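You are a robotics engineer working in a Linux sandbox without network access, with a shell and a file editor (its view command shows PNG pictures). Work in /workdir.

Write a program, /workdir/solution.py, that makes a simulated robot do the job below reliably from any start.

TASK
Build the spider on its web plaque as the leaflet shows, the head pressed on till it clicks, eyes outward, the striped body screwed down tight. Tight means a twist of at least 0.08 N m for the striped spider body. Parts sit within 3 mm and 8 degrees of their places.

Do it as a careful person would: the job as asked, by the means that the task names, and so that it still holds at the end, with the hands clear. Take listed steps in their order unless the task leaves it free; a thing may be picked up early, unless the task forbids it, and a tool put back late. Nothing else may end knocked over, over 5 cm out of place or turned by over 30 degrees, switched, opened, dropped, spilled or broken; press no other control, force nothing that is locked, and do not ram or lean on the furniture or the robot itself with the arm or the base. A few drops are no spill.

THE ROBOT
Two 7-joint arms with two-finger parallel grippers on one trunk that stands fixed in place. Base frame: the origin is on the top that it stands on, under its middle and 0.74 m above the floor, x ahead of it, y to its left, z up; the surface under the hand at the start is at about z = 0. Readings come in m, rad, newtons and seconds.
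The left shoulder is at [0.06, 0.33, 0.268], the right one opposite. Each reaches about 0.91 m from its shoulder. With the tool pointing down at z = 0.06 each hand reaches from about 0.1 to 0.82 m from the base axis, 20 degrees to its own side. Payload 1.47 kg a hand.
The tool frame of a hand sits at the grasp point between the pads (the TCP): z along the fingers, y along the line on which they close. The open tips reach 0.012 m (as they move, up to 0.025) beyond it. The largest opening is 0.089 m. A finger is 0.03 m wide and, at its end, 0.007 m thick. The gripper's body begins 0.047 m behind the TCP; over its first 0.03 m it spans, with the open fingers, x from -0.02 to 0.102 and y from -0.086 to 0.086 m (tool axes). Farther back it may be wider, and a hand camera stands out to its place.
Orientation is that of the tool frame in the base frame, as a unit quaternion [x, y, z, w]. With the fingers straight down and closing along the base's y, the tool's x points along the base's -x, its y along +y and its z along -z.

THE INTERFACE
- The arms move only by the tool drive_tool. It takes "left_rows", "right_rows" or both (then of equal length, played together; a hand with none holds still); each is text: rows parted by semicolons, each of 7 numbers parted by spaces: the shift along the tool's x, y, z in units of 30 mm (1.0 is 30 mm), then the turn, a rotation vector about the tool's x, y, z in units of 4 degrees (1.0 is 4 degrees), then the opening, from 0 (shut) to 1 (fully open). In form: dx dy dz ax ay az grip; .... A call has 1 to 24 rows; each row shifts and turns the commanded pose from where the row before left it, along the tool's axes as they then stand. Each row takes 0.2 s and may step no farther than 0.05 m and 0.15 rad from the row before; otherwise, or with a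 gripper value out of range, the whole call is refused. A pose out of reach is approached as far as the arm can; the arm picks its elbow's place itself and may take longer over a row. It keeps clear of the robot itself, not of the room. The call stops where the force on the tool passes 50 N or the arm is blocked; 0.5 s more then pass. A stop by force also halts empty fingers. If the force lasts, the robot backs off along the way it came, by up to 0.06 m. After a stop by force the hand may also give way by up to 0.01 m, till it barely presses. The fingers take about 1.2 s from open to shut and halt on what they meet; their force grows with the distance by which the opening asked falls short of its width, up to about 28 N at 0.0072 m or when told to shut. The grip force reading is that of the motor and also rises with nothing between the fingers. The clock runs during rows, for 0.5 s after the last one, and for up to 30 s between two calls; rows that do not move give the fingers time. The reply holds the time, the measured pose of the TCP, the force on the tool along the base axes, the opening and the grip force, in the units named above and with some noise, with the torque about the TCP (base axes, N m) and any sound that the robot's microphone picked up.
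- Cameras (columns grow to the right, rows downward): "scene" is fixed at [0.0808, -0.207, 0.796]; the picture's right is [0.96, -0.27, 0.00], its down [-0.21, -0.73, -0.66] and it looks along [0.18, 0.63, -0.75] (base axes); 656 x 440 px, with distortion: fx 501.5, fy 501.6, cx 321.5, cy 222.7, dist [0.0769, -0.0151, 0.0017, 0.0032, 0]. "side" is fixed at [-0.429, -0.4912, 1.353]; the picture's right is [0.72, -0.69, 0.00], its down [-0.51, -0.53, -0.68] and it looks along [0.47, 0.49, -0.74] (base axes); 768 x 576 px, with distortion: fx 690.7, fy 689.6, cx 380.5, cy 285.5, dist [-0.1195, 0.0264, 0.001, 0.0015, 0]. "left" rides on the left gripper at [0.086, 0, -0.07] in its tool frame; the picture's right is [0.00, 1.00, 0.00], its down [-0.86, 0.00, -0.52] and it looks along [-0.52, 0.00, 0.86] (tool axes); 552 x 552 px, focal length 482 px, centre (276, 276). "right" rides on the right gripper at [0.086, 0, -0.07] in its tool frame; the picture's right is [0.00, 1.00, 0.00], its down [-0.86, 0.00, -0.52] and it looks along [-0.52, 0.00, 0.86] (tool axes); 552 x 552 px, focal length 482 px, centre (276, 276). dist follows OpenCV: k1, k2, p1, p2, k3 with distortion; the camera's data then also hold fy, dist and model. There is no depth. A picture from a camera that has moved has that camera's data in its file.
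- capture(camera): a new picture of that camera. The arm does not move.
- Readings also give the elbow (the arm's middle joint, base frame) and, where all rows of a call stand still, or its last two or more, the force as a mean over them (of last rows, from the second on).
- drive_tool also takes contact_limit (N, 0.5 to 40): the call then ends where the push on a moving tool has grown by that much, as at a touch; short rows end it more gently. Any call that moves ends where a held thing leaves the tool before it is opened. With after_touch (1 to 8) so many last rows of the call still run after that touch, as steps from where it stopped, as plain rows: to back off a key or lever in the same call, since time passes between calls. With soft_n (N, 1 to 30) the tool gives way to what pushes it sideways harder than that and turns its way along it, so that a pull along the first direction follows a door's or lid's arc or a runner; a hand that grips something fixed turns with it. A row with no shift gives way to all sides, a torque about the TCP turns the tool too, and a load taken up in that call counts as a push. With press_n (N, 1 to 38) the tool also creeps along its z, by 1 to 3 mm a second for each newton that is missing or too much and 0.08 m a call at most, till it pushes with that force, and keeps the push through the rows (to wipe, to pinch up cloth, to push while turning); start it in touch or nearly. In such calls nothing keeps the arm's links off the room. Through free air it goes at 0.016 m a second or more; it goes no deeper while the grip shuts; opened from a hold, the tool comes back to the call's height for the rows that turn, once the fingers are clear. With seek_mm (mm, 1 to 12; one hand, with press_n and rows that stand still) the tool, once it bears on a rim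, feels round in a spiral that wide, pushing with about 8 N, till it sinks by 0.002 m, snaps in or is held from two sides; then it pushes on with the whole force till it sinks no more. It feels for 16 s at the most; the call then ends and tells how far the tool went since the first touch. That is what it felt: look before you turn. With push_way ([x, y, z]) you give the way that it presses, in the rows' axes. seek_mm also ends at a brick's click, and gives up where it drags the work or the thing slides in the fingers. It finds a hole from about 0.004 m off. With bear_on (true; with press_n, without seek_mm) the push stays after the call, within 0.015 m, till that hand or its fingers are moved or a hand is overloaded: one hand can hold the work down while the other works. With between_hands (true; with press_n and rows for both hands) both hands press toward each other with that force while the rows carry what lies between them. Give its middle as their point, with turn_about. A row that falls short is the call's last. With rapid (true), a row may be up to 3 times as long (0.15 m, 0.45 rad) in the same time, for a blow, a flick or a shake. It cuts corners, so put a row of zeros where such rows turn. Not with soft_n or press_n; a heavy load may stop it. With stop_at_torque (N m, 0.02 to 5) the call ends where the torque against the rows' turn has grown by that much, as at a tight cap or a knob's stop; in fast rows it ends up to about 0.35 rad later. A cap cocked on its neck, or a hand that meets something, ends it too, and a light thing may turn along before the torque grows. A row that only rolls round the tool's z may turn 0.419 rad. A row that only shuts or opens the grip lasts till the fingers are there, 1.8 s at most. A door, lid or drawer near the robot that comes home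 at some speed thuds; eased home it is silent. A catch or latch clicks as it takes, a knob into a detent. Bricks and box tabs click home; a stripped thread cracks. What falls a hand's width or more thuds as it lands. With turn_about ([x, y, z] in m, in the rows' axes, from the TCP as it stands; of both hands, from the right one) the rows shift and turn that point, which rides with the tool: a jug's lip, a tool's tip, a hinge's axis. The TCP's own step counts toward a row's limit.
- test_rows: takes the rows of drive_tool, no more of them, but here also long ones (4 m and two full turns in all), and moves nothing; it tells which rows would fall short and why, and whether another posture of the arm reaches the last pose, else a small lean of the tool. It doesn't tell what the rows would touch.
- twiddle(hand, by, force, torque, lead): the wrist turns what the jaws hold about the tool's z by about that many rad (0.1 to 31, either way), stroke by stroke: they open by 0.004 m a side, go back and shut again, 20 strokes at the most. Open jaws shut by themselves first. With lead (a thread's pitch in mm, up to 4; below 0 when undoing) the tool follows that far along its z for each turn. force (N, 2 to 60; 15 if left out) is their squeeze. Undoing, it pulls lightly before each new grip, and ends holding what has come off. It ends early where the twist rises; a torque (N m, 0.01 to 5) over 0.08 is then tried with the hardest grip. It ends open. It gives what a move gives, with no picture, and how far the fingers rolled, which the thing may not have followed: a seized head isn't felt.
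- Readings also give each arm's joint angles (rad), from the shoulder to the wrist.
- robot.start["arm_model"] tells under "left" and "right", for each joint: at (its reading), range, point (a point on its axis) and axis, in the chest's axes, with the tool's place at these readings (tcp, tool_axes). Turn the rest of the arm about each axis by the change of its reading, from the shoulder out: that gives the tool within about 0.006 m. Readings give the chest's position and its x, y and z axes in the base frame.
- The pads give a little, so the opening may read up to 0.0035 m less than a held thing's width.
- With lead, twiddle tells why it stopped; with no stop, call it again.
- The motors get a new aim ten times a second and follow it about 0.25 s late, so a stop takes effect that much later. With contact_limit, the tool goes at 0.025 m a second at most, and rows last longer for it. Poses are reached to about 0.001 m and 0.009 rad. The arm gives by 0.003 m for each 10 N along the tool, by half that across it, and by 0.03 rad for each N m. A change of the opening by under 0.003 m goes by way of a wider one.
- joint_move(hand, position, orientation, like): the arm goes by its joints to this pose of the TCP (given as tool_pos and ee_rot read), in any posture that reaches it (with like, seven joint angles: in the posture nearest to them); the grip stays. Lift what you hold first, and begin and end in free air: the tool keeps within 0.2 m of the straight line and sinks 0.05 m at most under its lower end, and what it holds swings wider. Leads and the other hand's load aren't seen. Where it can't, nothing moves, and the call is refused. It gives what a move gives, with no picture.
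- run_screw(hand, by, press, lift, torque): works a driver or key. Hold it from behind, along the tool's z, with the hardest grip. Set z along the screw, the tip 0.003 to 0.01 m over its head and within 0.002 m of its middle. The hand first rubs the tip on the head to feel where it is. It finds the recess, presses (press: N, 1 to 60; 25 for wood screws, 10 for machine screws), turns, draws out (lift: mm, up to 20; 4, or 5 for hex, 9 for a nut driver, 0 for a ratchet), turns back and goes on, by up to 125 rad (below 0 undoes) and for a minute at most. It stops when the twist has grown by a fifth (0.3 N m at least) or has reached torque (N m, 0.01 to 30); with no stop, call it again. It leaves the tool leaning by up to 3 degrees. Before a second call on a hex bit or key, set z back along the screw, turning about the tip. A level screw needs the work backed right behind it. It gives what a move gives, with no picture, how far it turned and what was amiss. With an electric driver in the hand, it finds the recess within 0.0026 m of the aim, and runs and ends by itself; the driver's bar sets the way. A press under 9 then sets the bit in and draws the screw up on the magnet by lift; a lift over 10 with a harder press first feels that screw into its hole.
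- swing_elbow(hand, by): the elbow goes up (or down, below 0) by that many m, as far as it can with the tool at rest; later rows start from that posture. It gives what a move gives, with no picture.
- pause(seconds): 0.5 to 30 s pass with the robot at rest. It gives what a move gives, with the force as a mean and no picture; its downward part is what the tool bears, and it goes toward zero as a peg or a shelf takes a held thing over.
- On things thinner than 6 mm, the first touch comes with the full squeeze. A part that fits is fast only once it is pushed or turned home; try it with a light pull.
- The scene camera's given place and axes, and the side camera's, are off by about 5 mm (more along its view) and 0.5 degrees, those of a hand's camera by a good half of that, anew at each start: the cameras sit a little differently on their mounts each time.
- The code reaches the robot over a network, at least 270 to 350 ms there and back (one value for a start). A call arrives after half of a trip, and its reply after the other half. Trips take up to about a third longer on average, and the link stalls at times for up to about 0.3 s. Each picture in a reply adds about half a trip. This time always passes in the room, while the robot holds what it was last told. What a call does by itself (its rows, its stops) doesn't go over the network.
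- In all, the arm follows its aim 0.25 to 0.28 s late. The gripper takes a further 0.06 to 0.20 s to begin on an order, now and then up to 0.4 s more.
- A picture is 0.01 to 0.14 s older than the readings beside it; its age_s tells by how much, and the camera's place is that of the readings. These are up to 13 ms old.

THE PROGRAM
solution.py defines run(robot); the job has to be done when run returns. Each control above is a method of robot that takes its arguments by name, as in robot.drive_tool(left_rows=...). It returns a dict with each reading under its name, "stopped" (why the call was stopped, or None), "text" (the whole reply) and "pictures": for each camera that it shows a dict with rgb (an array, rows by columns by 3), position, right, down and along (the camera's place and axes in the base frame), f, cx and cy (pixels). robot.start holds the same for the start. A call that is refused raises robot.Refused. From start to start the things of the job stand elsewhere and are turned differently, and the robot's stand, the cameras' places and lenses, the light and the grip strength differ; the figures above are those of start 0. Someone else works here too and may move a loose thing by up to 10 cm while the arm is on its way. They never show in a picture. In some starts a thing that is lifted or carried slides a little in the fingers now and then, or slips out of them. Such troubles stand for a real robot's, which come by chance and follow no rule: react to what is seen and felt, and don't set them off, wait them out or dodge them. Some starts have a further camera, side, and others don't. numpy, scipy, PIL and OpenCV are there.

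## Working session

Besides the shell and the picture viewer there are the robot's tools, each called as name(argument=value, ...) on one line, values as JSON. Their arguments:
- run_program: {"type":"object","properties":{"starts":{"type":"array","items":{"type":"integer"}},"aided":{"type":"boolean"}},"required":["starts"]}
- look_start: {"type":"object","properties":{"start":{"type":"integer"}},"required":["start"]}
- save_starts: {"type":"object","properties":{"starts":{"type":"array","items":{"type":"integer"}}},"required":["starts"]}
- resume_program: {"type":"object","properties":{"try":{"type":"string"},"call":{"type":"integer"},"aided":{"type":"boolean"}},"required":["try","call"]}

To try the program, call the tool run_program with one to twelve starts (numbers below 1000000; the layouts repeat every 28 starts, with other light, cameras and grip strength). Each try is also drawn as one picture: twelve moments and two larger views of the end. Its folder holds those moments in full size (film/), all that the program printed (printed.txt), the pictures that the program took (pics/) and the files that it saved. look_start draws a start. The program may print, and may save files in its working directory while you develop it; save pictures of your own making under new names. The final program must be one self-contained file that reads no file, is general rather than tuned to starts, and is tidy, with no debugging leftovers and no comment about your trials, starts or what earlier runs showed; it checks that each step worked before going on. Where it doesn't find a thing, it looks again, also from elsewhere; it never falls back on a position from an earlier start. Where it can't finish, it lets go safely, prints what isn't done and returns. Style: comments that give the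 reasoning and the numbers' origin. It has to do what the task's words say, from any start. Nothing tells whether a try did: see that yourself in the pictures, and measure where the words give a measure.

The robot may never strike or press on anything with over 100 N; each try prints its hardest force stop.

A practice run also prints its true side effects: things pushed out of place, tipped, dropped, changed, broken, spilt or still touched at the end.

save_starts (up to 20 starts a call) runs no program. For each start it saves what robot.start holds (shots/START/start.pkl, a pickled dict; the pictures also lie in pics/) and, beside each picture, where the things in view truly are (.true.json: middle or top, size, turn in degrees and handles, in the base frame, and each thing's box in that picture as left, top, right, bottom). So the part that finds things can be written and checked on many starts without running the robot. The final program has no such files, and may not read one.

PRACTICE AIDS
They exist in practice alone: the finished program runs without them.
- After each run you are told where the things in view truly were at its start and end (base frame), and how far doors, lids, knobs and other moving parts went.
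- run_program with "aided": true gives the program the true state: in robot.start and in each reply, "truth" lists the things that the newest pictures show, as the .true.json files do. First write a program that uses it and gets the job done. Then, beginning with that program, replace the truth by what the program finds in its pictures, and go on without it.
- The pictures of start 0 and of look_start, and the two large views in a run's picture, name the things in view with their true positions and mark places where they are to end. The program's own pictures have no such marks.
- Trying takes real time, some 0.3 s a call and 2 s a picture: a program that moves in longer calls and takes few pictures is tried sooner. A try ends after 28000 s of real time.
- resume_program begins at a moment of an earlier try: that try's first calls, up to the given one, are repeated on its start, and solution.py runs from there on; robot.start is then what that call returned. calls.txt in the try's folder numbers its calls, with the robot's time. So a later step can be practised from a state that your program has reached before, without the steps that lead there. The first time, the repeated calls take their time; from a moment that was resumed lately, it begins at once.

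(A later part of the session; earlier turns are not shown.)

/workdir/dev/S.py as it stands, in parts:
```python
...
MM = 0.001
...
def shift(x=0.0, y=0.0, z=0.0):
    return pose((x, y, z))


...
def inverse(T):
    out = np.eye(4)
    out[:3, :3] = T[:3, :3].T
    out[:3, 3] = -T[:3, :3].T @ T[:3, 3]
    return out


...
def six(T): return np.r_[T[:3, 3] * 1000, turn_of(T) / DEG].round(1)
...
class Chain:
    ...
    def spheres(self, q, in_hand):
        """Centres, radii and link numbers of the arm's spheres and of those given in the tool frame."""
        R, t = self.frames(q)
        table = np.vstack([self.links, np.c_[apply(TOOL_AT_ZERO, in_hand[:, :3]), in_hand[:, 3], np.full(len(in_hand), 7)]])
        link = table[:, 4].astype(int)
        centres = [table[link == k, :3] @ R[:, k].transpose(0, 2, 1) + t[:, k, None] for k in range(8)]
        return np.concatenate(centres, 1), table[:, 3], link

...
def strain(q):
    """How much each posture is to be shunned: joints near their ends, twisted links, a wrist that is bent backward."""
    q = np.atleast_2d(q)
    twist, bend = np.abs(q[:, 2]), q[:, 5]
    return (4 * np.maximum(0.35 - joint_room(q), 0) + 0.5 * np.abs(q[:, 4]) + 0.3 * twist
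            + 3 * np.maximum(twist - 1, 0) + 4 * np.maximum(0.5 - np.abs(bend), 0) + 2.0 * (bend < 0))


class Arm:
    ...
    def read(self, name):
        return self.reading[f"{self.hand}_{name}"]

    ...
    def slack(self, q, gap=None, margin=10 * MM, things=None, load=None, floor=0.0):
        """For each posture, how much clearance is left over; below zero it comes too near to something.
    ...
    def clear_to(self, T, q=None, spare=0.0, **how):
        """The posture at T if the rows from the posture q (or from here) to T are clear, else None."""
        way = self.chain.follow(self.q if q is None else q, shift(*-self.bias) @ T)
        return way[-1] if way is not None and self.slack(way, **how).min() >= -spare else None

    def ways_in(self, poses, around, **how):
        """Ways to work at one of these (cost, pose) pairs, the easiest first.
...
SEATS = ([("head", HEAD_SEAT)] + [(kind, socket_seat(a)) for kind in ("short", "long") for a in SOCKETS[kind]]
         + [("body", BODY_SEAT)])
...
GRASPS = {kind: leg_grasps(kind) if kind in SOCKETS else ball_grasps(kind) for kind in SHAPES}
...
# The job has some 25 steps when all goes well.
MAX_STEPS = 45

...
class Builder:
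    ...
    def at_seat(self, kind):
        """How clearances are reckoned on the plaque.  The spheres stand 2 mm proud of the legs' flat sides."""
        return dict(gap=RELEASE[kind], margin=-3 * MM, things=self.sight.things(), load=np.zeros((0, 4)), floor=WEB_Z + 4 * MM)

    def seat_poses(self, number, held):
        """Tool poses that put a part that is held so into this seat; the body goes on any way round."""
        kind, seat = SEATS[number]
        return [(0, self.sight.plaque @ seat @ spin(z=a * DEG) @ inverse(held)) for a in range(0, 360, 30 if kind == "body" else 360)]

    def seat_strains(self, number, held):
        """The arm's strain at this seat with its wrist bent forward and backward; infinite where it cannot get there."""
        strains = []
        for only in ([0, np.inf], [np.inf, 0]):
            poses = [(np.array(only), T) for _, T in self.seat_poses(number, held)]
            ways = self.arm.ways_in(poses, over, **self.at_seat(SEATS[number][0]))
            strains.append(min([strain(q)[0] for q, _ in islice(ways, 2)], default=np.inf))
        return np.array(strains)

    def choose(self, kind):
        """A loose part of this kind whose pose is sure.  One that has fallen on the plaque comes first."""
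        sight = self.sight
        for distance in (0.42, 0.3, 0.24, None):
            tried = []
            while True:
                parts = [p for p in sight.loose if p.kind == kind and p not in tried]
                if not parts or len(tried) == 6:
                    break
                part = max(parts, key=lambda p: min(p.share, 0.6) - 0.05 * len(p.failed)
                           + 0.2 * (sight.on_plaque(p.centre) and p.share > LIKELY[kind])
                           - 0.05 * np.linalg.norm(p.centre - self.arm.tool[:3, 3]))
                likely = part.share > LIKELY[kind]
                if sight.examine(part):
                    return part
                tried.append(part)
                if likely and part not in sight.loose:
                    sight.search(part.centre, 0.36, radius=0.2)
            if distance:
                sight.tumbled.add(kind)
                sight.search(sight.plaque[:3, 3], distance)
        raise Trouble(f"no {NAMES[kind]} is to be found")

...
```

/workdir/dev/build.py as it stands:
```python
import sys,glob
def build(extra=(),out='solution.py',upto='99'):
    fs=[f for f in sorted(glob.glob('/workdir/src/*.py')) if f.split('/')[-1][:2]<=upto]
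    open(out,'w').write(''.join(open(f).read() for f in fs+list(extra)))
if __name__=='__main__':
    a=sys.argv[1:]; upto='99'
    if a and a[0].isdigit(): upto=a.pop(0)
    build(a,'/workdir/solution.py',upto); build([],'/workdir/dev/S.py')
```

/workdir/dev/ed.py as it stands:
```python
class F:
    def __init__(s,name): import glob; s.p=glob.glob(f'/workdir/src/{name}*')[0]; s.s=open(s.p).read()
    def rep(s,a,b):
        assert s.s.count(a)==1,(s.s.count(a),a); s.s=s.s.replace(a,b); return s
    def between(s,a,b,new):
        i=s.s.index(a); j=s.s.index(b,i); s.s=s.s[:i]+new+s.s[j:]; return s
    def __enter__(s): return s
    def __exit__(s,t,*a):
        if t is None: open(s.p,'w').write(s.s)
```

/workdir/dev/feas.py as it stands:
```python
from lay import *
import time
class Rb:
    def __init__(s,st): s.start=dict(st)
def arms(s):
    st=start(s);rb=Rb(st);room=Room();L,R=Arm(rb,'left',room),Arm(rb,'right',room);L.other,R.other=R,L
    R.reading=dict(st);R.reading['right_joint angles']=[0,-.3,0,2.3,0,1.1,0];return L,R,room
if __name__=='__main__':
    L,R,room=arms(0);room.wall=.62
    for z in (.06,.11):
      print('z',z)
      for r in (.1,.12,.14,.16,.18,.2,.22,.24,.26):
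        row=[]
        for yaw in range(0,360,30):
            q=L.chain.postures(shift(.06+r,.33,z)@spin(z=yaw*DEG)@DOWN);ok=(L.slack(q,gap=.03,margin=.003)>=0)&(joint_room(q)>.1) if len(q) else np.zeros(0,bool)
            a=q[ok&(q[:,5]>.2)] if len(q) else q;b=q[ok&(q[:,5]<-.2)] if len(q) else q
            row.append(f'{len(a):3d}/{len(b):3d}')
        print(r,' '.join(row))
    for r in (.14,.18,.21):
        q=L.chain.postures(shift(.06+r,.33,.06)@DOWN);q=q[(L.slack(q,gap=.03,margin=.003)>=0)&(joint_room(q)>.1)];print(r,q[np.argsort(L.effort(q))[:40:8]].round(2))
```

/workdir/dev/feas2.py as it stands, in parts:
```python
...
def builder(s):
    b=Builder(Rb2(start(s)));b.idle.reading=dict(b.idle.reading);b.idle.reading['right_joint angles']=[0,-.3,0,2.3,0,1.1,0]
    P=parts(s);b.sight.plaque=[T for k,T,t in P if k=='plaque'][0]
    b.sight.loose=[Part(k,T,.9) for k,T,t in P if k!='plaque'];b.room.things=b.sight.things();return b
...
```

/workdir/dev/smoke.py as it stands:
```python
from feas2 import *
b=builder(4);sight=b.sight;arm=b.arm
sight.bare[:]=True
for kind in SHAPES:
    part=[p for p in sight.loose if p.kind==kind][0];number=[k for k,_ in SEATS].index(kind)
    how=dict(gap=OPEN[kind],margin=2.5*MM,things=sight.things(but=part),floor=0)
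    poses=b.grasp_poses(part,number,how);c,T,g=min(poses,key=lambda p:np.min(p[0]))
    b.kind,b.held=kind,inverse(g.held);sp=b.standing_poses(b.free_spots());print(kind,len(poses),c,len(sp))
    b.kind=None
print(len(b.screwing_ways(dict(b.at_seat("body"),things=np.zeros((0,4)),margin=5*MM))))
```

```bash
cd /workdir && for r in runs/028_*; do echo $r; grep -vE "notice|room" $r/log.txt | sed 's/  */ /g' | cut -c1-190; done
```

```text
runs/028_start58
 31 [0] calibrated [ 0.7 2.4 2.7 -0.3 -0.2 0.3] [322.2 294.3 0. 0. 0. 2.3] 0.235
 90 [6] fetch head [ 157.3 420.8 0. -0.1 -0.1 -140.8] cost [8.01 8.01] slant 0.138 grasp [ 2. 0. 30. 46.6 173.9 -0. ] q [ 0.471 -0.695 -0.817 2.969 2.449 -0.82 -2.686] change [ 0.2 -0.9 0. 0
 94 shut 0.028 [ 0.9 -0.3 0.3 0.1 -0.1 -0.1] [0.1 0.1 0.2]
 109 [7] hold head [-0.086 0.867 0.954 0.109 0.275 -0.255] 0.671 0.028
 116 reply 80.0 stopped in row 7 (left hand): the force on the tool changed by as much as was asked; the commanded pose now lies on the row's line, as far along as the tool got stopped in ro
 116 set down head [ 410. 455. 0. -0. 0. -111.] [ 0. -0. -1.1 0. 0.3 -0.3] [-0.1 0.2 0.9]
 142 [9] fetch head [ 409.6 454.2 0. -0.1 -0.1 -110.5] cost [2.383 5.395] slant 0.117 grasp [ -5. 0. 30. -180. 0. 0.] q [-0.66 -0.045 0.305 2.576 0.031 0.611 -2.313] change [-0.1 0.1 0.1 -0.
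 146 shut 0.028 [-0.2 -0.3 -0.8 -0.1 0. 0.2] [-0.2 0. 0.6]
 156 [10] hold head [-0.76 0.158 0.057 0.095 1.729 0.073] 0.705 0.028
 156 [11] track [-0.6 0.3 -0. 0. -0. -0. ] 0.983
 163 [12] track [ 0.2 0.2 0.3 0. -0. 0. ] 0.976
 165 lined up head [ 0.2 -0.5 -15.4 0. -0. 0.1]
 170 lowered 6.14 [-0.8 0.1 2.1]
 173 pushed 5.64 [-10.1 -0.1 20.8] False
 176 pushed 5.44 [-13.5 -0.8 31. ] False
 176 SETBACK it does not go home
 182 [13] hold head [-0.417 0.039 -0.294 0.159 -0.126 -0.106] 0.783 0.028
 182 [14] track [ 4.7 0.4 -0.3 -0. 0. -0.3] 0.983
 187 [15] track [-0.2 -0.1 0.2 -0. 0. 0. ] 0.976
 192 lined up head [ 0.6 -0.4 -14.9 -0.2 0.1 0. ]
 197 lowered 6.132 [0.9 1. 2.6]
 201 pushed 5.332 [-8.2 -2.9 21.2] False
 203 pushed 5.232 [-11.4 -4.6 27.9] False
 203 SETBACK it does not go home
 212 [16] hold head [-0.476 0. -0.976 0.126 -0.807 -0.007] 0.769 0.028
 220 reply 153.6 stopped in row 8 (left hand): the force on the tool changed by as much as was asked; the commanded pose now lies on the row's line, as far along as the tool got stopped in r
 220 set down head [ 530. 80. 0. 0. -0. -157.1] [-0.1 -0.1 1.1 0.1 0.2 0. ] [-1.1 0. 0. ]
 237 [18] fetch head [ 528.1 79.3 0.1 -0.5 -0.1 -157.5] cost [2.439 8.685] slant 0.376 grasp [ -5. 0. 30. -180. 0. 0.] q [ 0.496 0.405 -0.017 1.955 0.014 0.784 -2.278] change [ 0.1 -0.2 0.1 
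 241 shut 0.028 [-0.8 0.5 -0.2 0. -0. 0.2] [0.3 0. 0.5]
 245 SETBACK it cannot be brought to its place when held so
 249 [19] hold head [-2.344 0.218 -0.752 0.024 1.421 0.347] 0.785 0.028
 255 reply 180.6 stopped in row 8 (left hand): the force on the tool changed by as much as was asked; the commanded pose now lies on the row's line, as far along as the tool got stopped in r
 255 set down head [ 515. 80. 0. -0. 0. -157.1] [ 0.2 -0.6 2.3 0.1 -0.2 0. ] [-1. 0.1 0.7]
 271 [21] fetch head [ 512.5 78.6 0.1 -0.5 -0.1 -157.4] cost [2.443 7.554] slant 0.373 grasp [ -5. 0. 30. -180. 0. 0.] q [ 0.454 0.367 0.044 2.019 -0.012 0.759 -2.243] change [-0.2 -0.2 0.1 
 277 shut 0.028 [-0.8 -0.4 -0.4 -0.1 -0. 0.1] [ 0.1 -0.6 0.5]
 286 [22] hold head [-1.78 0.201 0.342 0.045 2.353 0.396] 0.753 0.028
 286 [23] track [ 5.7 0.5 -0.2 0. -0. -0.4] 0.983
 291 [24] track [ 0.2 -0.2 0.2 0. 0. 0. ] 0.969
 296 lined up head [ 0.4 -0.2 -15.9 0.3 -0.2 0.2]
 300 lowered 7.577 [-1.5 -1.1 3.1]
 303 pushed 7.277 [-10.7 -0.5 22.2] False
 307 pushed 7.077 [-13.5 -1.2 28.9] False
 307 SETBACK it does not go home
 314 [25] hold head [ 0.443 -0.129 -0.138 -0.245 -2.269 0.487] 0.694 0.028
 315 [26] track [-0.3 0. 0.1 -0. 0. -0. ] 0.978
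 315 SETBACK it cannot be brought to its place when held so
 324 [27] hold head [-0.525 0.066 0.19 0.052 2.437 -0.262] 0.814 0.028
 331 reply 232.7 stopped in row 8 (left hand): the force on the tool changed by as much as was asked; the commanded pose now lies on the row's line, as far along as the tool got stopped in r
 331 set down head [ 470. -55. 0. 0. -0. -118.4] [-0.8 -0.7 -0.2 0. 0.1 -0.1] [ 0. -0.5 1.3]
 349 [29] fetch head [ 470.1 -56.3 0. -0. 0.2 -117.3] cost [2.952 6.868] slant 14.932 grasp [ -2.5 0. 29.4 178.5 -0. 23.5] q [ 0.572 0.466 0.087 1.894 0.316 0.773 -1.627] change [ 0.1 -0.2 0
 353 shut 0.028 [-0.4 0.4 -1. 0.1 0.2 0.1] [ 0.5 -0.3 -0.8]
 362 [30] hold head [-1.805 0.249 -0.884 0.052 1.04 -0.121] 0.853 0.028
 362 [31] track [-0.1 -0. -0.1 0. 0. 0. ] 0.977
 368 [32] track [-0. 0. 0.2 0. -0. 0.1] 0.957
 375 lined up head [ 4.1 -0.2 -13.9 0.1 0.2 -0.4]
 383 lowered 5.744 [2.5 1.6 3. ]
 387 reply 269.5 None heard: snap [0.267 0.291 0.037] [-1.5 0.8 17.2] 0.028 [ 0.69 -0.28 -0.58 2.91 -0.22 0.76 -2.94]
 387 pushed -2.256 [-1.5 0.8 17.2] True
 387 pushed -2.256 [-1.5 0.8 17.2] True
 398 [33] track [ 1. 0.2 -0.4 -0. 0. -0. ] 0.991
 398 [34] check 0 [ 0.376 -0.072 -0.189 0.234 -1.086 -8.428] 0.905
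 419 straightened -8.428 0.028 [-0.3 -0.6 -0.8] [-0.02, -0.03, 0.01]
 434 [35] track [-0.5 0.8 0.2 -0. -0. 0.7] 1.0
 435 [36] check 0 [ 0.298 -0.08 -0.653 0.077 -1.395 -0.455] 0.948
 435 [37] track [-0. -0. -0. 0. -0. -0.] 1.0
 435 [38] check 0 [ 0.3 -0.078 -0.652 0.077 -1.394 -0.454] 0.948
runs/028_start60
 31 [0] calibrated [-0.4 0.5 -4.4 -0.1 -0.5 0.1] [332.4 215.4 0. 0. 0. 29. ] 0.284
 76 [6] fetch head [272.6 487.3 0. 0. 0.1 61.5] cost [9.046 9.046] slant 14.976 grasp [ -1.9 -2.3 29.4 -42.8 159.8 5.6] q [-0.543 -0.553 0.096 3.065 -0.367 0.548 -1.7 ] change [ 0.2 -0.2 0. 
 80 shut 0.028 [-0.7 0.4 -0.3 -0.1 0.1 0.1] [-0.2 -0.1 0. ]
 96 [7] hold head [-0.219 -1.047 1.041 -0.056 -0.252 -0.393] 0.951 0.028
 103 reply 66.2 stopped in row 8 (left hand): the force on the tool changed by as much as was asked; the commanded pose now lies on the row's line, as far along as the tool got stopped in ro
 103 set down head [ 395. 65. 0. 0. -0. -179.2] [-0.3 0.1 -0.2 0. -0.1 -0. ] [0.2 0.1 0.6]
 124 [9] fetch head [ 393.1 64.8 0.3 -2.5 0. -179.2] cost [0.817 6.491] slant 1.618 grasp [ 2. 0. 30. -180. 0. 0.] q [ 0.157 0.127 0.506 2.375 -0.07 0.675 -2.409] change [-0.1 -0.1 0. 0.1 -0
 129 shut 0.028 [ 0.1 -0.6 0.3 0. 0.2 0.2] [-0.5 0.2 -0.2]
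 138 [10] hold head [-1.256 -0.198 -0.505 -0.236 4.397 0.544] 0.801 0.028
 138 [11] track [-0.2 0.3 -0.1 0. -0. -0. ] 0.986
 143 [12] track [-0.2 -0.3 0.2 0. -0. 0. ] 0.967
 148 lined up head [ 1. 0. -14.8 -0.1 -0.2 -0.2]
 153 lowered 6.555 [ 1.2 -1.4 2.4]
 157 reply 105.4 None heard: snap [0.284 0.216 0.035] [-3. 1.6 13. ] 0.028 [ 0.49 -0.25 -0.04 2.96 0.04 0.51 -2.91]
 157 pushed -3.345 [-3. 1.6 13. ] True
 157 pushed -3.345 [-3. 1.6 13. ] True
 165 [13] track [ 0.8 0.1 -0.2 -0. 0. -0.2] 0.99
 165 [14] check 0 [-0.36 -0.069 -1.896 -0.384 -1.555 -8.745] 0.795
 174 straightened -8.745 0.028 [-1. -0.4 0.6] [-0.03, 0.01, -0.03]
 181 [15] track [-0.8 -0.6 0.1 0. 0. -0.1] 0.995
 181 [16] check 0 [-0.602 -0.058 -2.002 -0.192 -1.252 0.104] 0.749
 181 [17] track [ 0. -0. 0. 0. 0. -0.] 0.995
 181 [18] check 0 [-0.604 -0.057 -2.001 -0.193 -1.253 0.105] 0.749
```

```bash
cd /workdir && cat src/10_kin.py | sed -n 1,213p
```

```text
# ---------------------------------------------------------------------------------------------------------------
# The arms: kinematics, shape and clearance
# ---------------------------------------------------------------------------------------------------------------

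# robot.start["arm_model"] turned back to zero readings, from the shoulder: the arm then points straight up, and its
# joints turn about z and y by turns.  The left arm is the right one's mirror image, so its z joints count backward.
JOINT_POINTS = np.array([[0, 0, 0], [0, 0, 0], [0, 0, .293], [.0525, 0, .293],
                         [-.025, 0, .6355], [-.025, 0, .6355], [-.101, 0, .7325]])
TOOL_AT_ZERO = pose((-.101, 0, .8824), (0, 0, np.pi))
JOINT_LOW = np.array([-3.054, -2.024, -3.054, -0.052, -3.054, -1.658, -3.054])
JOINT_HIGH = np.array([3.054, 2.059, 3.054, 3.159, 3.054, 3.106, 3.054])
SHOULDER = {"left": np.array([.06, .33, .268]), "right": np.array([.06, -.33, .268])}
SIDE = {"left": 1.0, "right": -1.0}

# The left arm's links at zero readings as capsules (link, end, end, radius), matched to its outline in the fixed
# cameras' pictures to about 10 mm.  The column (links 0 and 1) is shaped as test_rows has it: the robot keeps its
# hand SELF_MARGIN away from these.
SELF_MARGIN = 12 * MM
LINK_CAPSULES = [
    (0, (.017, 0, -.26), (.017, 0, -.198), .058), (0, (.009, .003, -.19), (.009, .003, -.12), .054),
    (0, (-.05, 0, -.235), (-.08, 0, -.235), .025),
    (1, (.007, 0, -.085), (.006, 0, -.006), .048), (1, (0, -.04, 0), (0, -.04, 0), .048),
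    (2, (0, -.08, 0), (0, -.08, .10), .047), (2, (0, -.04, .115), (0, 0, .13), .047),
    (2, (0, 0, .17), (0, 0, .17), .046), (3, (.01, 0, .215), (.0525, -.01, .293), .047),
    (3, (.0525, .04, .293), (.0525, .04, .293), .046), (4, (.0525, .08, .293), (-.02, .075, .39), .044),
    (4, (-.025, .035, .395), (-.025, 0, .40), .044), (4, (-.025, 0, .44), (-.025, 0, .475), .042),
    (5, (-.025, 0, .505), (-.025, 0, .505), .041), (5, (-.025, .04, .54), (-.025, .065, .575), .028),
    (5, (-.025, .065, .605), (-.025, .063, .6355), .033), (6, (-.025, .035, .6355), (-.025, 0, .6355), .04),
    (6, (-.063, 0, .648), (-.063, 0, .648), .042), (6, (-.101, 0, .625), (-.101, 0, .715), .04)]
# The mast between the arms and its foot, in the base frame, from the same pictures.
MAST_CAPSULES = [((0, 0, .02), (0, 0, .05), .052), ((-.07, 0, .095), (.055, 0, .095), .035),
                 ((0, 0, .1), (-.16, 0, .72), .024), ((-.16, -.04, .8), (-.16, .04, .8), .08)]
# The leaflet is an A3 sheet that leans back on a stand: 0.265 high, so its top is 0.134 behind its foot.
LEAFLET_WIDTH, LEAFLET_HEIGHT, LEAFLET_SLOPE = 0.42, 0.265, 0.134 / 0.265


def beads(a, b, radius, spacing=0.9):
    """A capsule as a row of spheres (x, y, z, radius)."""
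    count = int(np.ceil(np.linalg.norm(np.subtract(a, b)) / (spacing * radius))) + 1
    return np.c_[np.linspace(a, b, count), np.full(count, radius)]


def fingertip(gap):
    """How far the tips reach beyond the TCP: 25 mm when nearly shut, 12 mm when open, on the links' arc."""
    return np.interp(gap, [0, .027, .045, .06, .075, .089], [.025, .025, .0238, .0215, .0178, .012])


def hand_spheres(gap):
    """The gripper at this opening as spheres in the tool frame, measured with the other hand's camera."""
    tip = fingertip(gap)
    knuckle_y = np.interp(gap, [0, .027, .089], [.042, .055, .077])
    knuckle_z = np.interp(gap, [0, .027, .089], [-.04, -.046, -.067])
    out = [beads((0, 0, -.17), (0, 0, -.15), .04), beads((.089, 0, -.08), (.089, 0, -.08), .02),
           beads((.066, 0, -.098), (.04, 0, -.115), .012, 2), beads((-.042, 0, -.092), (-.042, 0, -.106), .021)]
    for s in (-1, 1):
        out += [beads((0, s * .016, -.13), (0, s * .016, -.13), .036), beads((0, s * .022, -.1), (0, s * .022, -.1), .033),
                beads((0, s * .028, -.068), (0, s * .028, -.068), .028),
                beads((0, s * knuckle_y, knuckle_z), (0, s * knuckle_y, knuckle_z), .012),
                beads((0, s * (gap / 2 + .008), tip - .044), (0, s * (gap / 2 + .008), tip - .044), .014)]
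        for x in (-.0105, 0, .0105):
            out += [beads((x, s * (gap / 2 + .003), tip - .0045), (x, s * (gap / 2 + .003), tip - .0045), .0048),
                    beads((x * .8, s * (gap / 2 + .006), tip - .015), (x * .8, s * (gap / 2 + .006), tip - .028), .007, 2)]
    return np.vstack(out)


def about(axis, angle):
    """Rotation matrices about z (axis 2) or y (axis 1) for an array of angles."""
    i, j = (0, 1) if axis == 2 else (2, 0)
    R = np.zeros(angle.shape + (3, 3))
    R[..., axis, axis] = 1
    R[..., i, i] = R[..., j, j] = np.cos(angle)
    R[..., j, i] = np.sin(angle)
    R[..., i, j] = -R[..., j, i]
    return R


class Chain:
    """Kinematics of one arm, for many postures at once."""

    def __init__(self, hand):
        self.shoulder = SHOULDER[hand]
        self.signs = np.array([-SIDE[hand], 1] * 3 + [-SIDE[hand]])
        rows = [(*bead, k) for k, a, b, r in LINK_CAPSULES for bead in beads(a, b, r, 0.5 if k < 3 else 0.9)]
        foot = [(.05 * np.cos(a), .05 * np.sin(a), -.268, .013, 0) for a in np.arange(16) * np.pi / 8]
        self.links = np.array(foot + rows) * [1, SIDE[hand], 1, 1, 1]

    def frames(self, q):
        """Rotation and shift of links 0 to 7 away from their places at zero readings."""
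        q = np.atleast_2d(q) * self.signs
        R, t = [np.tile(np.eye(3), (len(q), 1, 1))], [np.tile(self.shoulder, (len(q), 1))]
        for i, point in enumerate(JOINT_POINTS):
            R.append(R[-1] @ about(1 if i % 2 else 2, q[:, i]))
            t.append(t[-1] + (R[-2] - R[-1]) @ point)
        return np.stack(R, 1), np.stack(t, 1)

    def tool(self, q):
        R, t = self.frames(q)
        T = np.eye(4)
        T[:3, :3], T[:3, 3] = R[0, 7], t[0, 7]
        return T @ TOOL_AT_ZERO

    def spheres(self, q, in_hand):
        """Centres, radii and link numbers of the arm's spheres and of those given in the tool frame."""
        R, t = self.frames(q)
        table = np.vstack([self.links, np.c_[apply(TOOL_AT_ZERO, in_hand[:, :3]), in_hand[:, 3], np.full(len(in_hand), 7)]])
        link = table[:, 4].astype(int)
        centres = [table[link == k, :3] @ R[:, k].transpose(0, 2, 1) + t[:, k, None] for k in range(8)]
        return np.concatenate(centres, 1), table[:, 3], link

    def postures(self, T, rolls=None):
        """All postures that reach T, for a list of angles of joint 7.

        Joint 7 fixes the wrist's centre and joint 6's axis.  The wrist's distance from the shoulder gives the elbow's
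        bend.  The forearm lies on a cone round that line and is square to joint 6's axis: two ways at most.  The
        shoulder has two ways to hold each of them.
        """
        rolls = np.arange(-3.0, 3.01, 0.04) if rolls is None else np.atleast_1d(rolls)
        R7 = T[:3, :3] @ TOOL_AT_ZERO[:3, :3].T
        R6 = R7 @ about(2, -rolls * self.signs[6])
        flange = T[:3, 3] + R7 @ (JOINT_POINTS[6] - TOOL_AT_ZERO[:3, 3])
        wrist = flange + R6 @ (JOINT_POINTS[5] - JOINT_POINTS[6]) - self.shoulder
        upper, fore = JOINT_POINTS[3], JOINT_POINTS[4] - JOINT_POINTS[3]
        a, b = np.linalg.norm(upper), np.linalg.norm(fore)
        bend = (np.sum(wrist ** 2, 1) - a * a - b * b) / (2 * a * b)
        q4 = np.arccos(np.clip(bend, -1, 1)) + np.arctan2(upper[0], upper[2]) - np.arctan2(fore[0], fore[2])
        R34 = about(1, q4)
        line = unit(np.einsum("nji,j->ni", R34, upper) + fore)          # shoulder to wrist, in link 4's axes
        u, axis6 = unit(wrist), R6[:, :, 1]
        along = np.sum(axis6 * u, 1)
        e1 = unit(axis6 - along[:, None] * u)
        e2 = np.cross(u, e1)
        c = -line[:, 2] * along / np.maximum(np.abs(line[:, 0]) * np.sqrt(np.maximum(1 - along ** 2, 0)), 1e-9)
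        valid = (np.abs(bend) <= 1) & (np.abs(c) <= 1)
        out = []
        for way in (-1, 1):
            side = c[:, None] * e1 + way * np.sqrt(np.maximum(1 - c * c, 0))[:, None] * e2
            z4 = line[:, 2:] * u + np.abs(line[:, :1]) * side
            x4 = unit((u - line[:, 2:] * z4) * np.sign(line[:, :1]))
            R4 = np.stack([x4, np.cross(z4, x4), z4], 2)
            W, S = R4.transpose(0, 2, 1) @ R6, R4 @ R34.transpose(0, 2, 1)
            q5, q6 = np.arctan2(-W[:, 0, 1], W[:, 1, 1]), np.arctan2(-W[:, 2, 0], W[:, 2, 2])
            for s in (-1, 1):
                q = np.c_[np.arctan2(s * S[:, 1, 2], s * S[:, 0, 2]), s * np.arccos(np.clip(S[:, 2, 2], -1, 1)),
                          np.arctan2(s * S[:, 2, 1], -s * S[:, 2, 0]), q4, q5, q6, rolls * self.signs[6]]
                out.append((q * self.signs)[valid])
        q = np.vstack(out)
        return q[joint_room(q) > 0]

    def follow(self, q, T, steps=4):
        """The postures on the way from q to the pose T by least joint motion, as the robot's own rows go."""
        q, way = np.array(q, float), []
        start = self.tool(q)
        D = inverse(start) @ T
        for k in range(1, steps + 1):
            aim = start @ pose(D[:3, 3] * k / steps, turn_of(D) * k / steps)
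            for _ in range(3):
                R, t = self.frames(q)
                now = self.tool(q)
                axes = np.array([R[0, i][:, 1 if i % 2 else 2] for i in range(7)]) * self.signs[:, None]
                points = np.einsum("nij,nj->ni", R[0, :7], JOINT_POINTS) + t[0, :7]
                J = np.c_[np.cross(axes, now[:3, 3] - points), 0.3 * axes].T
                error = np.r_[aim[:3, 3] - now[:3, 3], 0.3 * turn_of(aim @ inverse(now))]
                q = q + J.T @ np.linalg.solve(J @ J.T + 1e-5 * np.eye(6), error)
            way.append(q)
        return np.array(way) if gap_between(self.tool(q), T)[0] < MM else None


def joint_room(q):
    """How far each posture's tightest joint is from its end."""
    q = np.atleast_2d(q)
    return np.minimum(q - JOINT_LOW, JOINT_HIGH - q).min(1)


def nearest(centres, radii, others, other_radii):
    """Least distance between two sets of spheres, for each posture."""
    square = (np.sum(centres ** 2, -1)[..., None] + np.sum(others ** 2, -1)[..., None, :]
              - 2 * centres @ np.swapaxes(others, -1, -2))
    return (np.sqrt(np.maximum(square, 0)) - radii[:, None] - np.asarray(other_radii)).min((1, 2))


class Room:
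    """What an arm has to keep clear of, as far as it has been seen."""

    def __init__(self):
        self.wall = np.inf            # y of the wall at the table's left end
        self.front = np.inf           # x of the wall behind the leaflets
        self.leaflets = []            # poses: the middle of the lower edge, with x pointing behind the sheet
        self.things = np.zeros((0, 4))
        self.mast = np.vstack([beads(a, b, r) for a, b, r in MAST_CAPSULES])

    def free(self, points):
        """How far each point is from the walls and the leaflets."""
        d = np.minimum(self.wall - points[..., 1], self.front - points[..., 0])
        for leaflet in self.leaflets:
            x, y, z = np.moveaxis(apply(inverse(leaflet), points), -1, 0)
            ahead = np.maximum((LEAFLET_SLOPE * z - x) / np.hypot(1, LEAFLET_SLOPE), z - LEAFLET_HEIGHT)
            beside = np.abs(y) - LEAFLET_WIDTH / 2
            d = np.minimum(d, np.where((ahead > 0) & (beside > 0), np.hypot(ahead, beside), np.maximum(ahead, beside)))
        return d

    def distance(self, centres, radii, floor=0.0):
        """For each posture, the spheres' least distance from a level floor and from the rest, which is known to 5 mm."""
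        return (np.minimum(self.free(centres) - 5 * MM, centres[..., 2] - floor) - radii).min(-1)

    def hides(self, eye, points):
        """Whether a wall, a leaflet or the robot's foot stands between the eye and each point."""
        way = np.linspace(np.broadcast_to(eye, np.shape(points)), points, 30)
        hidden = self.free(way) < 0
        for x, y, top in [(0, 0, 0.12)] + list(SHOULDER.values()):
            hidden |= (np.hypot(way[..., 0] - x, way[..., 1] - y) < 0.055) & (way[..., 2] < top + 0.05)
        return hidden.any(0)
```

```bash
cd /workdir && cat > dev/t19.py <<'E'
from feas2 import *
b=builder(2);sight=b.sight;arm=b.arm
base=sight.plaque.copy();print(six(base))
for dx in (0,-5,-10):
  sight.plaque=shift(dx*MM)@base
  for g in GRASPS['head']:
    if not g.direct: continue
    held=inverse(g.held);how=b.at_seat('head')
    ways=list(islice(arm.ways_in(b.seat_poses(0,held),over,**how),3))
    o=[]
    for q,T in ways:
        low=arm.clear_to(T,q,**how);free=dict(how,things=np.zeros((0,4)),floor=-1,margin=0)
        o.append(f"st{strain(q)[0]:.1f} sl {arm.slack(q,**free)[0]*1000:.0f}/{arm.slack(low,**free)[0]*1000:.0f}/{arm.slack(low,**how)[0]*1000:.1f} q4 {q[3]:.2f} q6 {q[5]:.2f} q7 {q[6]:.2f}")
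    if dx==0 or o and abs(six(g.held)[3])>100: print(dx,six(g.held),' | '.join(o))
E
python3 dev/t19.py
```

```text
[ 323.  295.    0.   -0.   -0. -177.]
0 [ -2.5   0.   29.4   0.  165.    0. ] st0.4 sl 31/31/1.7 q4 2.85 q6 0.97 q7 0.02 | st0.2 sl 31/31/1.7 q4 2.86 q6 0.96 q7 0.19 | st0.5 sl 31/21/1.7 q4 2.84 q6 1.04 q7 -0.17
0 [ -9.3   0.   27.6   0.  165.    0. ] 
0 [  4.2   0.   31.2   0.  165.    0. ] st0.4 sl 31/31/3.5 q4 2.87 q6 0.99 q7 0.03 | st0.3 sl 31/31/3.5 q4 2.88 q6 0.97 q7 0.18 | st0.6 sl 31/21/3.5 q4 2.86 q6 1.05 q7 -0.16
0 [  2.   0.  30.   0. 180.   0.] st4.3 sl 31/22/4.3 q4 2.67 q6 -0.82 q7 2.45 | st7.5 sl 31/31/4.3 q4 2.61 q6 -0.67 q7 -2.47 | st6.5 sl 31/24/4.3 q4 2.66 q6 -0.79 q7 -2.04Traceback (most recent call last):
  File "/workdir/dev/t19.py", line 13, in <module>
    o.append(f"st{strain(q)[0]:.1f} sl {arm.slack(q,**free)[0]*1000:.0f}/{arm.slack(low,**free)[0]*1000:.0f}/{arm.slack(low,**how)[0]*1000:.1f} q4 {q[3]:.2f} q6 {q[5]:.2f} q7 {q[6]:.2f}")
                                                                          ~~~~~~~~~^^^^^^^^^^^^
  File "/workdir/dev/S.py", line 405, in slack
    centres, radii, link = self.chain.spheres(q, in_hand)
                           ~~~~~~~~~~~~~~~~~~^^^^^^^^^^^^
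  File "/workdir/dev/S.py", line 219, in spheres
    R, t = self.frames(q)
           ~~~~~~~~~~~^^^
  File "/workdir/dev/S.py", line 204, in frames
    q = np.atleast_2d(q) * self.signs
        ~~~~~~~~~~~~~~~~~^~~~~~~~~~~~
TypeError: unsupported operand type(s) for *: 'NoneType' and 'float'
```

```bash
cd /workdir && sed -i 's/low=arm.clear_to(T,q,\*\*how);/low=arm.chain.follow(q,T)[-1];/; s/if dx==0 or o and abs(six(g.held)\[3\])>100/if abs(six(g.held)[3])>100/' dev/t19.py && python3 dev/t19.py
```

```text
[ 323.  295.    0.   -0.   -0. -177.]
0 [   6.5   -0.    29.4 -178.5    0.    23.5] st3.6 sl 17/6/1.7 q4 2.85 q6 -0.49 q7 1.00 | st3.7 sl 14/2/1.7 q4 2.86 q6 -0.50 q7 -0.47 | st4.4 sl 17/6/1.7 q4 2.82 q6 -0.45 q7 0.66
0 [  13.3   -0.    27.6 -178.5    0.    23.5] 
0 [  -0.2    0.    31.2 -178.5    0.    23.5] st3.5 sl 22/13/3.5 q4 2.82 q6 -0.48 q7 0.90 | st3.6 sl 17/4/3.5 q4 2.85 q6 -0.51 q7 -0.51 | st3.6 sl 22/13/3.5 q4 2.86 q6 -0.55 q7 1.23
0 [   2.    0.   30. -180.    0.    0.] st7.6 sl 31/31/4.3 q4 2.61 q6 -0.67 q7 0.65 | st4.3 sl 31/21/4.3 q4 2.68 q6 -0.83 q7 -0.71 | st6.6 sl 31/25/4.3 q4 2.66 q6 -0.78 q7 1.08
0 [   9.   -0.   30. -180.    0.    0.] st4.1 sl 30/17/4.3 q4 2.70 q6 -0.83 q7 -0.72 | st7.3 sl 31/28/4.3 q4 2.64 q6 -0.68 q7 0.75 | st6.7 sl 30/20/4.3 q4 2.69 q6 -0.80 q7 1.13
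0 [  -5.    0.   30. -180.    0.    0.] st1.4 sl 16/4/3.9 q4 3.04 q6 0.85 q7 -2.57 | st7.7 sl 31/31/4.3 q4 2.58 q6 -0.66 q7 0.58 | st6.4 sl 31/29/4.3 q4 2.64 q6 -0.79 q7 1.06
0 [ -2.5   0.   29.4 178.5  -0.   23.5] st1.3 sl 24/11/1.7 q4 2.83 q6 1.07 q7 2.91 | st0.5 sl 31/31/1.7 q4 2.85 q6 0.99 q7 -2.73 | st1.0 sl 21/10/1.7 q4 2.86 q6 0.96 q7 -2.92
0 [  4.2  -0.   31.2 178.5  -0.   23.5] st1.3 sl 26/8/3.5 q4 2.85 q6 1.10 q7 2.89 | st0.6 sl 31/31/3.5 q4 2.87 q6 0.99 q7 -2.78 | st0.7 sl 31/31/3.5 q4 2.86 q6 1.06 q7 -2.58
0 [ -9.3   0.   27.6 178.5  -0.   23.5] 
-5 [   6.5   -0.    29.4 -178.5    0.    23.5] st3.6 sl 12/2/1.7 q4 2.87 q6 -0.50 q7 1.04 | st3.7 sl 12/2/1.7 q4 2.87 q6 -0.50 q7 -0.40 | st4.2 sl 12/2/1.7 q4 2.84 q6 -0.46 q7 0.71
-5 [  13.3   -0.    27.6 -178.5    0.    23.5] 
-5 [  -0.2    0.    31.2 -178.5    0.    23.5] st3.6 sl 18/8/3.5 q4 2.84 q6 -0.49 q7 0.94 | st3.6 sl 15/3/3.0 q4 2.86 q6 -0.51 q7 -0.47 | st3.7 sl 18/8/3.5 q4 2.89 q6 -0.57 q7 1.30
-5 [   2.    0.   30. -180.    0.    0.] st4.2 sl 30/18/4.3 q4 2.69 q6 -0.83 q7 -0.72 | st7.3 sl 31/29/4.3 q4 2.63 q6 -0.68 q7 0.74 | st6.6 sl 31/21/4.3 q4 2.68 q6 -0.80 q7 1.12
-5 [   9.   -0.   30. -180.    0.    0.] st4.1 sl 25/13/4.3 q4 2.72 q6 -0.85 q7 -0.76 | st7.4 sl 27/23/4.3 q4 2.66 q6 -0.69 q7 0.79 | st3.9 sl 27/23/4.3 q4 2.67 q6 -0.71 q7 -0.41
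-5 [  -5.    0.   30. -180.    0.    0.] st7.6 sl 31/31/4.3 q4 2.60 q6 -0.66 q7 0.63 | st4.3 sl 31/23/4.3 q4 2.67 q6 -0.82 q7 -0.71 | st6.5 sl 31/26/4.3 q4 2.65 q6 -0.78 q7 1.07
-5 [ -2.5   0.   29.4 178.5  -0.   23.5] st1.2 sl 26/7/1.7 q4 2.84 q6 1.09 q7 2.88 | st0.5 sl 31/31/1.7 q4 2.86 q6 0.99 q7 -2.73 | st1.0 sl 20/10/1.7 q4 2.87 q6 0.96 q7 -2.93
-5 [  4.2  -0.   31.2 178.5  -0.   23.5] st1.3 sl 25/7/3.5 q4 2.86 q6 1.11 q7 2.89 | st0.6 sl 31/31/3.5 q4 2.89 q6 0.99 q7 -2.79 | st0.7 sl 31/31/3.5 q4 2.87 q6 1.06 q7 -2.59
-5 [ -9.3   0.   27.6 178.5  -0.   23.5] 
-10 [   6.5   -0.    29.4 -178.5    0.    23.5] 
-10 [  13.3   -0.    27.6 -178.5    0.    23.5] 
-10 [  -0.2    0.    31.2 -178.5    0.    23.5] st3.6 sl 14/4/3.5 q4 2.86 q6 -0.50 q7 0.98 | st3.7 sl 14/3/3.4 q4 2.86 q6 -0.50 q7 -0.40 | st4.4 sl 14/4/3.5 q4 2.83 q6 -0.46 q7 0.65
-10 [   2.    0.   30. -180.    0.    0.] st4.1 sl 27/14/4.3 q4 2.72 q6 -0.85 q7 -0.76 | st7.3 sl 29/25/4.3 q4 2.65 q6 -0.68 q7 0.78 | st3.9 sl 28/25/4.3 q4 2.66 q6 -0.71 q7 -0.40
-10 [   9.   -0.   30. -180.    0.    0.] st4.0 sl 20/10/4.3 q4 2.74 q6 -0.85 q7 -0.76 | st3.8 sl 23/19/4.3 q4 2.69 q6 -0.71 q7 -0.43 | st7.2 sl 23/19/4.3 q4 2.69 q6 -0.71 q7 0.91
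-10 [  -5.    0.   30. -180.    0.    0.] st7.5 sl 31/31/4.3 q4 2.62 q6 -0.67 q7 0.68 | st4.2 sl 31/20/4.3 q4 2.69 q6 -0.83 q7 -0.72 | st6.6 sl 31/23/4.3 q4 2.67 q6 -0.78 q7 1.08
-10 [ -2.5   0.   29.4 178.5  -0.   23.5] st1.3 sl 24/6/1.7 q4 2.86 q6 1.10 q7 2.89 | st0.6 sl 31/31/1.7 q4 2.88 q6 0.99 q7 -2.78 | st0.7 sl 31/31/1.7 q4 2.87 q6 1.05 q7 -2.58
-10 [  4.2  -0.   31.2 178.5  -0.   23.5] st1.3 sl 24/6/3.5 q4 2.88 q6 1.12 q7 2.90 | st0.6 sl 31/31/3.5 q4 2.90 q6 1.00 q7 -2.79 | st0.8 sl 31/31/3.5 q4 2.89 q6 1.06 q7 -2.59
-10 [ -9.3   0.   27.6 178.5  -0.   23.5] 
```

```bash
cd /workdir/dev && python3 - <<'E'
from ed import F
with F('70') as f:
    f.between('        strains = []\n        for only in','    def choose(self','''        arm, how, strains = self.arm, self.at_seat(SEATS[number][0]), [np.inf, np.inf]
        for k, only in enumerate(([0, np.inf], [np.inf, 0])):
            poses = [(np.array(only), T) for _, T in self.seat_poses(number, held)]
            for q, T in islice(arm.ways_in(poses, over, **how), 2):
                low = arm.clear_to(T, q, **how)
                if low is not None:       # a way that only just clears the column is gone if the part shifts a little
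                    slack = arm.slack(low, how["gap"], 0, things=NOTHING, load=NOTHING, floor=-1)[0]
                    strains[k] = min(strains[k], strain(q)[0] + 400 * max(0.01 - slack, 0))
        return np.array(strains)

''')
    f.rep("MAX_STEPS = 45","MAX_STEPS = 70")
with F('10') as f:
    f.rep('''def beads(''','''NOTHING = np.zeros((0, 4))


def beads(''')
    f.s=f.s.replace('''/ 0.265


NOTHING''','''/ 0.265
# Things are reckoned as rows of spheres (x, y, z, radius) where clearances are worked out.
NOTHING''').replace('as a row of spheres (x, y, z, radius)."""','as a row of spheres."""')
import glob,re
for p in glob.glob('/workdir/src/*.py'):
    s=open(p).read();s2=re.sub(r'(?<!NOTHING = )np\.zeros\(\(0, 4\)\)','NOTHING',s)
    open(p,'w').write(s2)
E
cd .. && grep -n "NOTHING" src/*.py | cut -c1-150 && python3 dev/build.py && python3 dev/smoke.py
```

```text
src/10_kin.py:38:NOTHING = np.zeros((0, 4))
src/10_kin.py:192:        self.things = NOTHING
src/20_arm.py:37:        self.load = NOTHING      # what it holds, as spheres in the tool frame
src/50_sight.py:66:        return np.vstack(spheres + [NOTHING])
src/70_build.py:47:        self.arm.load = NOTHING if kind is None else SHAPES[kind].spheres_at(held)
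src/70_build.py:70:            free = [T for T in ways if arm.clear_to(T, margin=0, things=NOTHING, floor=-1) is not None]
src/70_build.py:77:        return dict(gap=RELEASE[kind], margin=-3 * MM, things=self.sight.things(), load=NOTHING, floor=WEB_Z + 4 * MM)
src/70_build.py:92:                    slack = arm.slack(low, how["gap"], 0, things=NOTHING, load=NOTHING, floor=-1)[0]
src/70_build.py:232:        how = dict(gap=OPEN[kind], margin=-MM, things=sight.things(), load=NOTHING)
src/70_build.py:496:        how = dict(self.at_seat("body"), things=NOTHING, margin=5 * MM)
short 228 [0.081 4.399] 72
long 84 [2.551 7.986] 72
head 18 [4.987 9.297] 216
body 463 [0.34  5.074] 72
3
```

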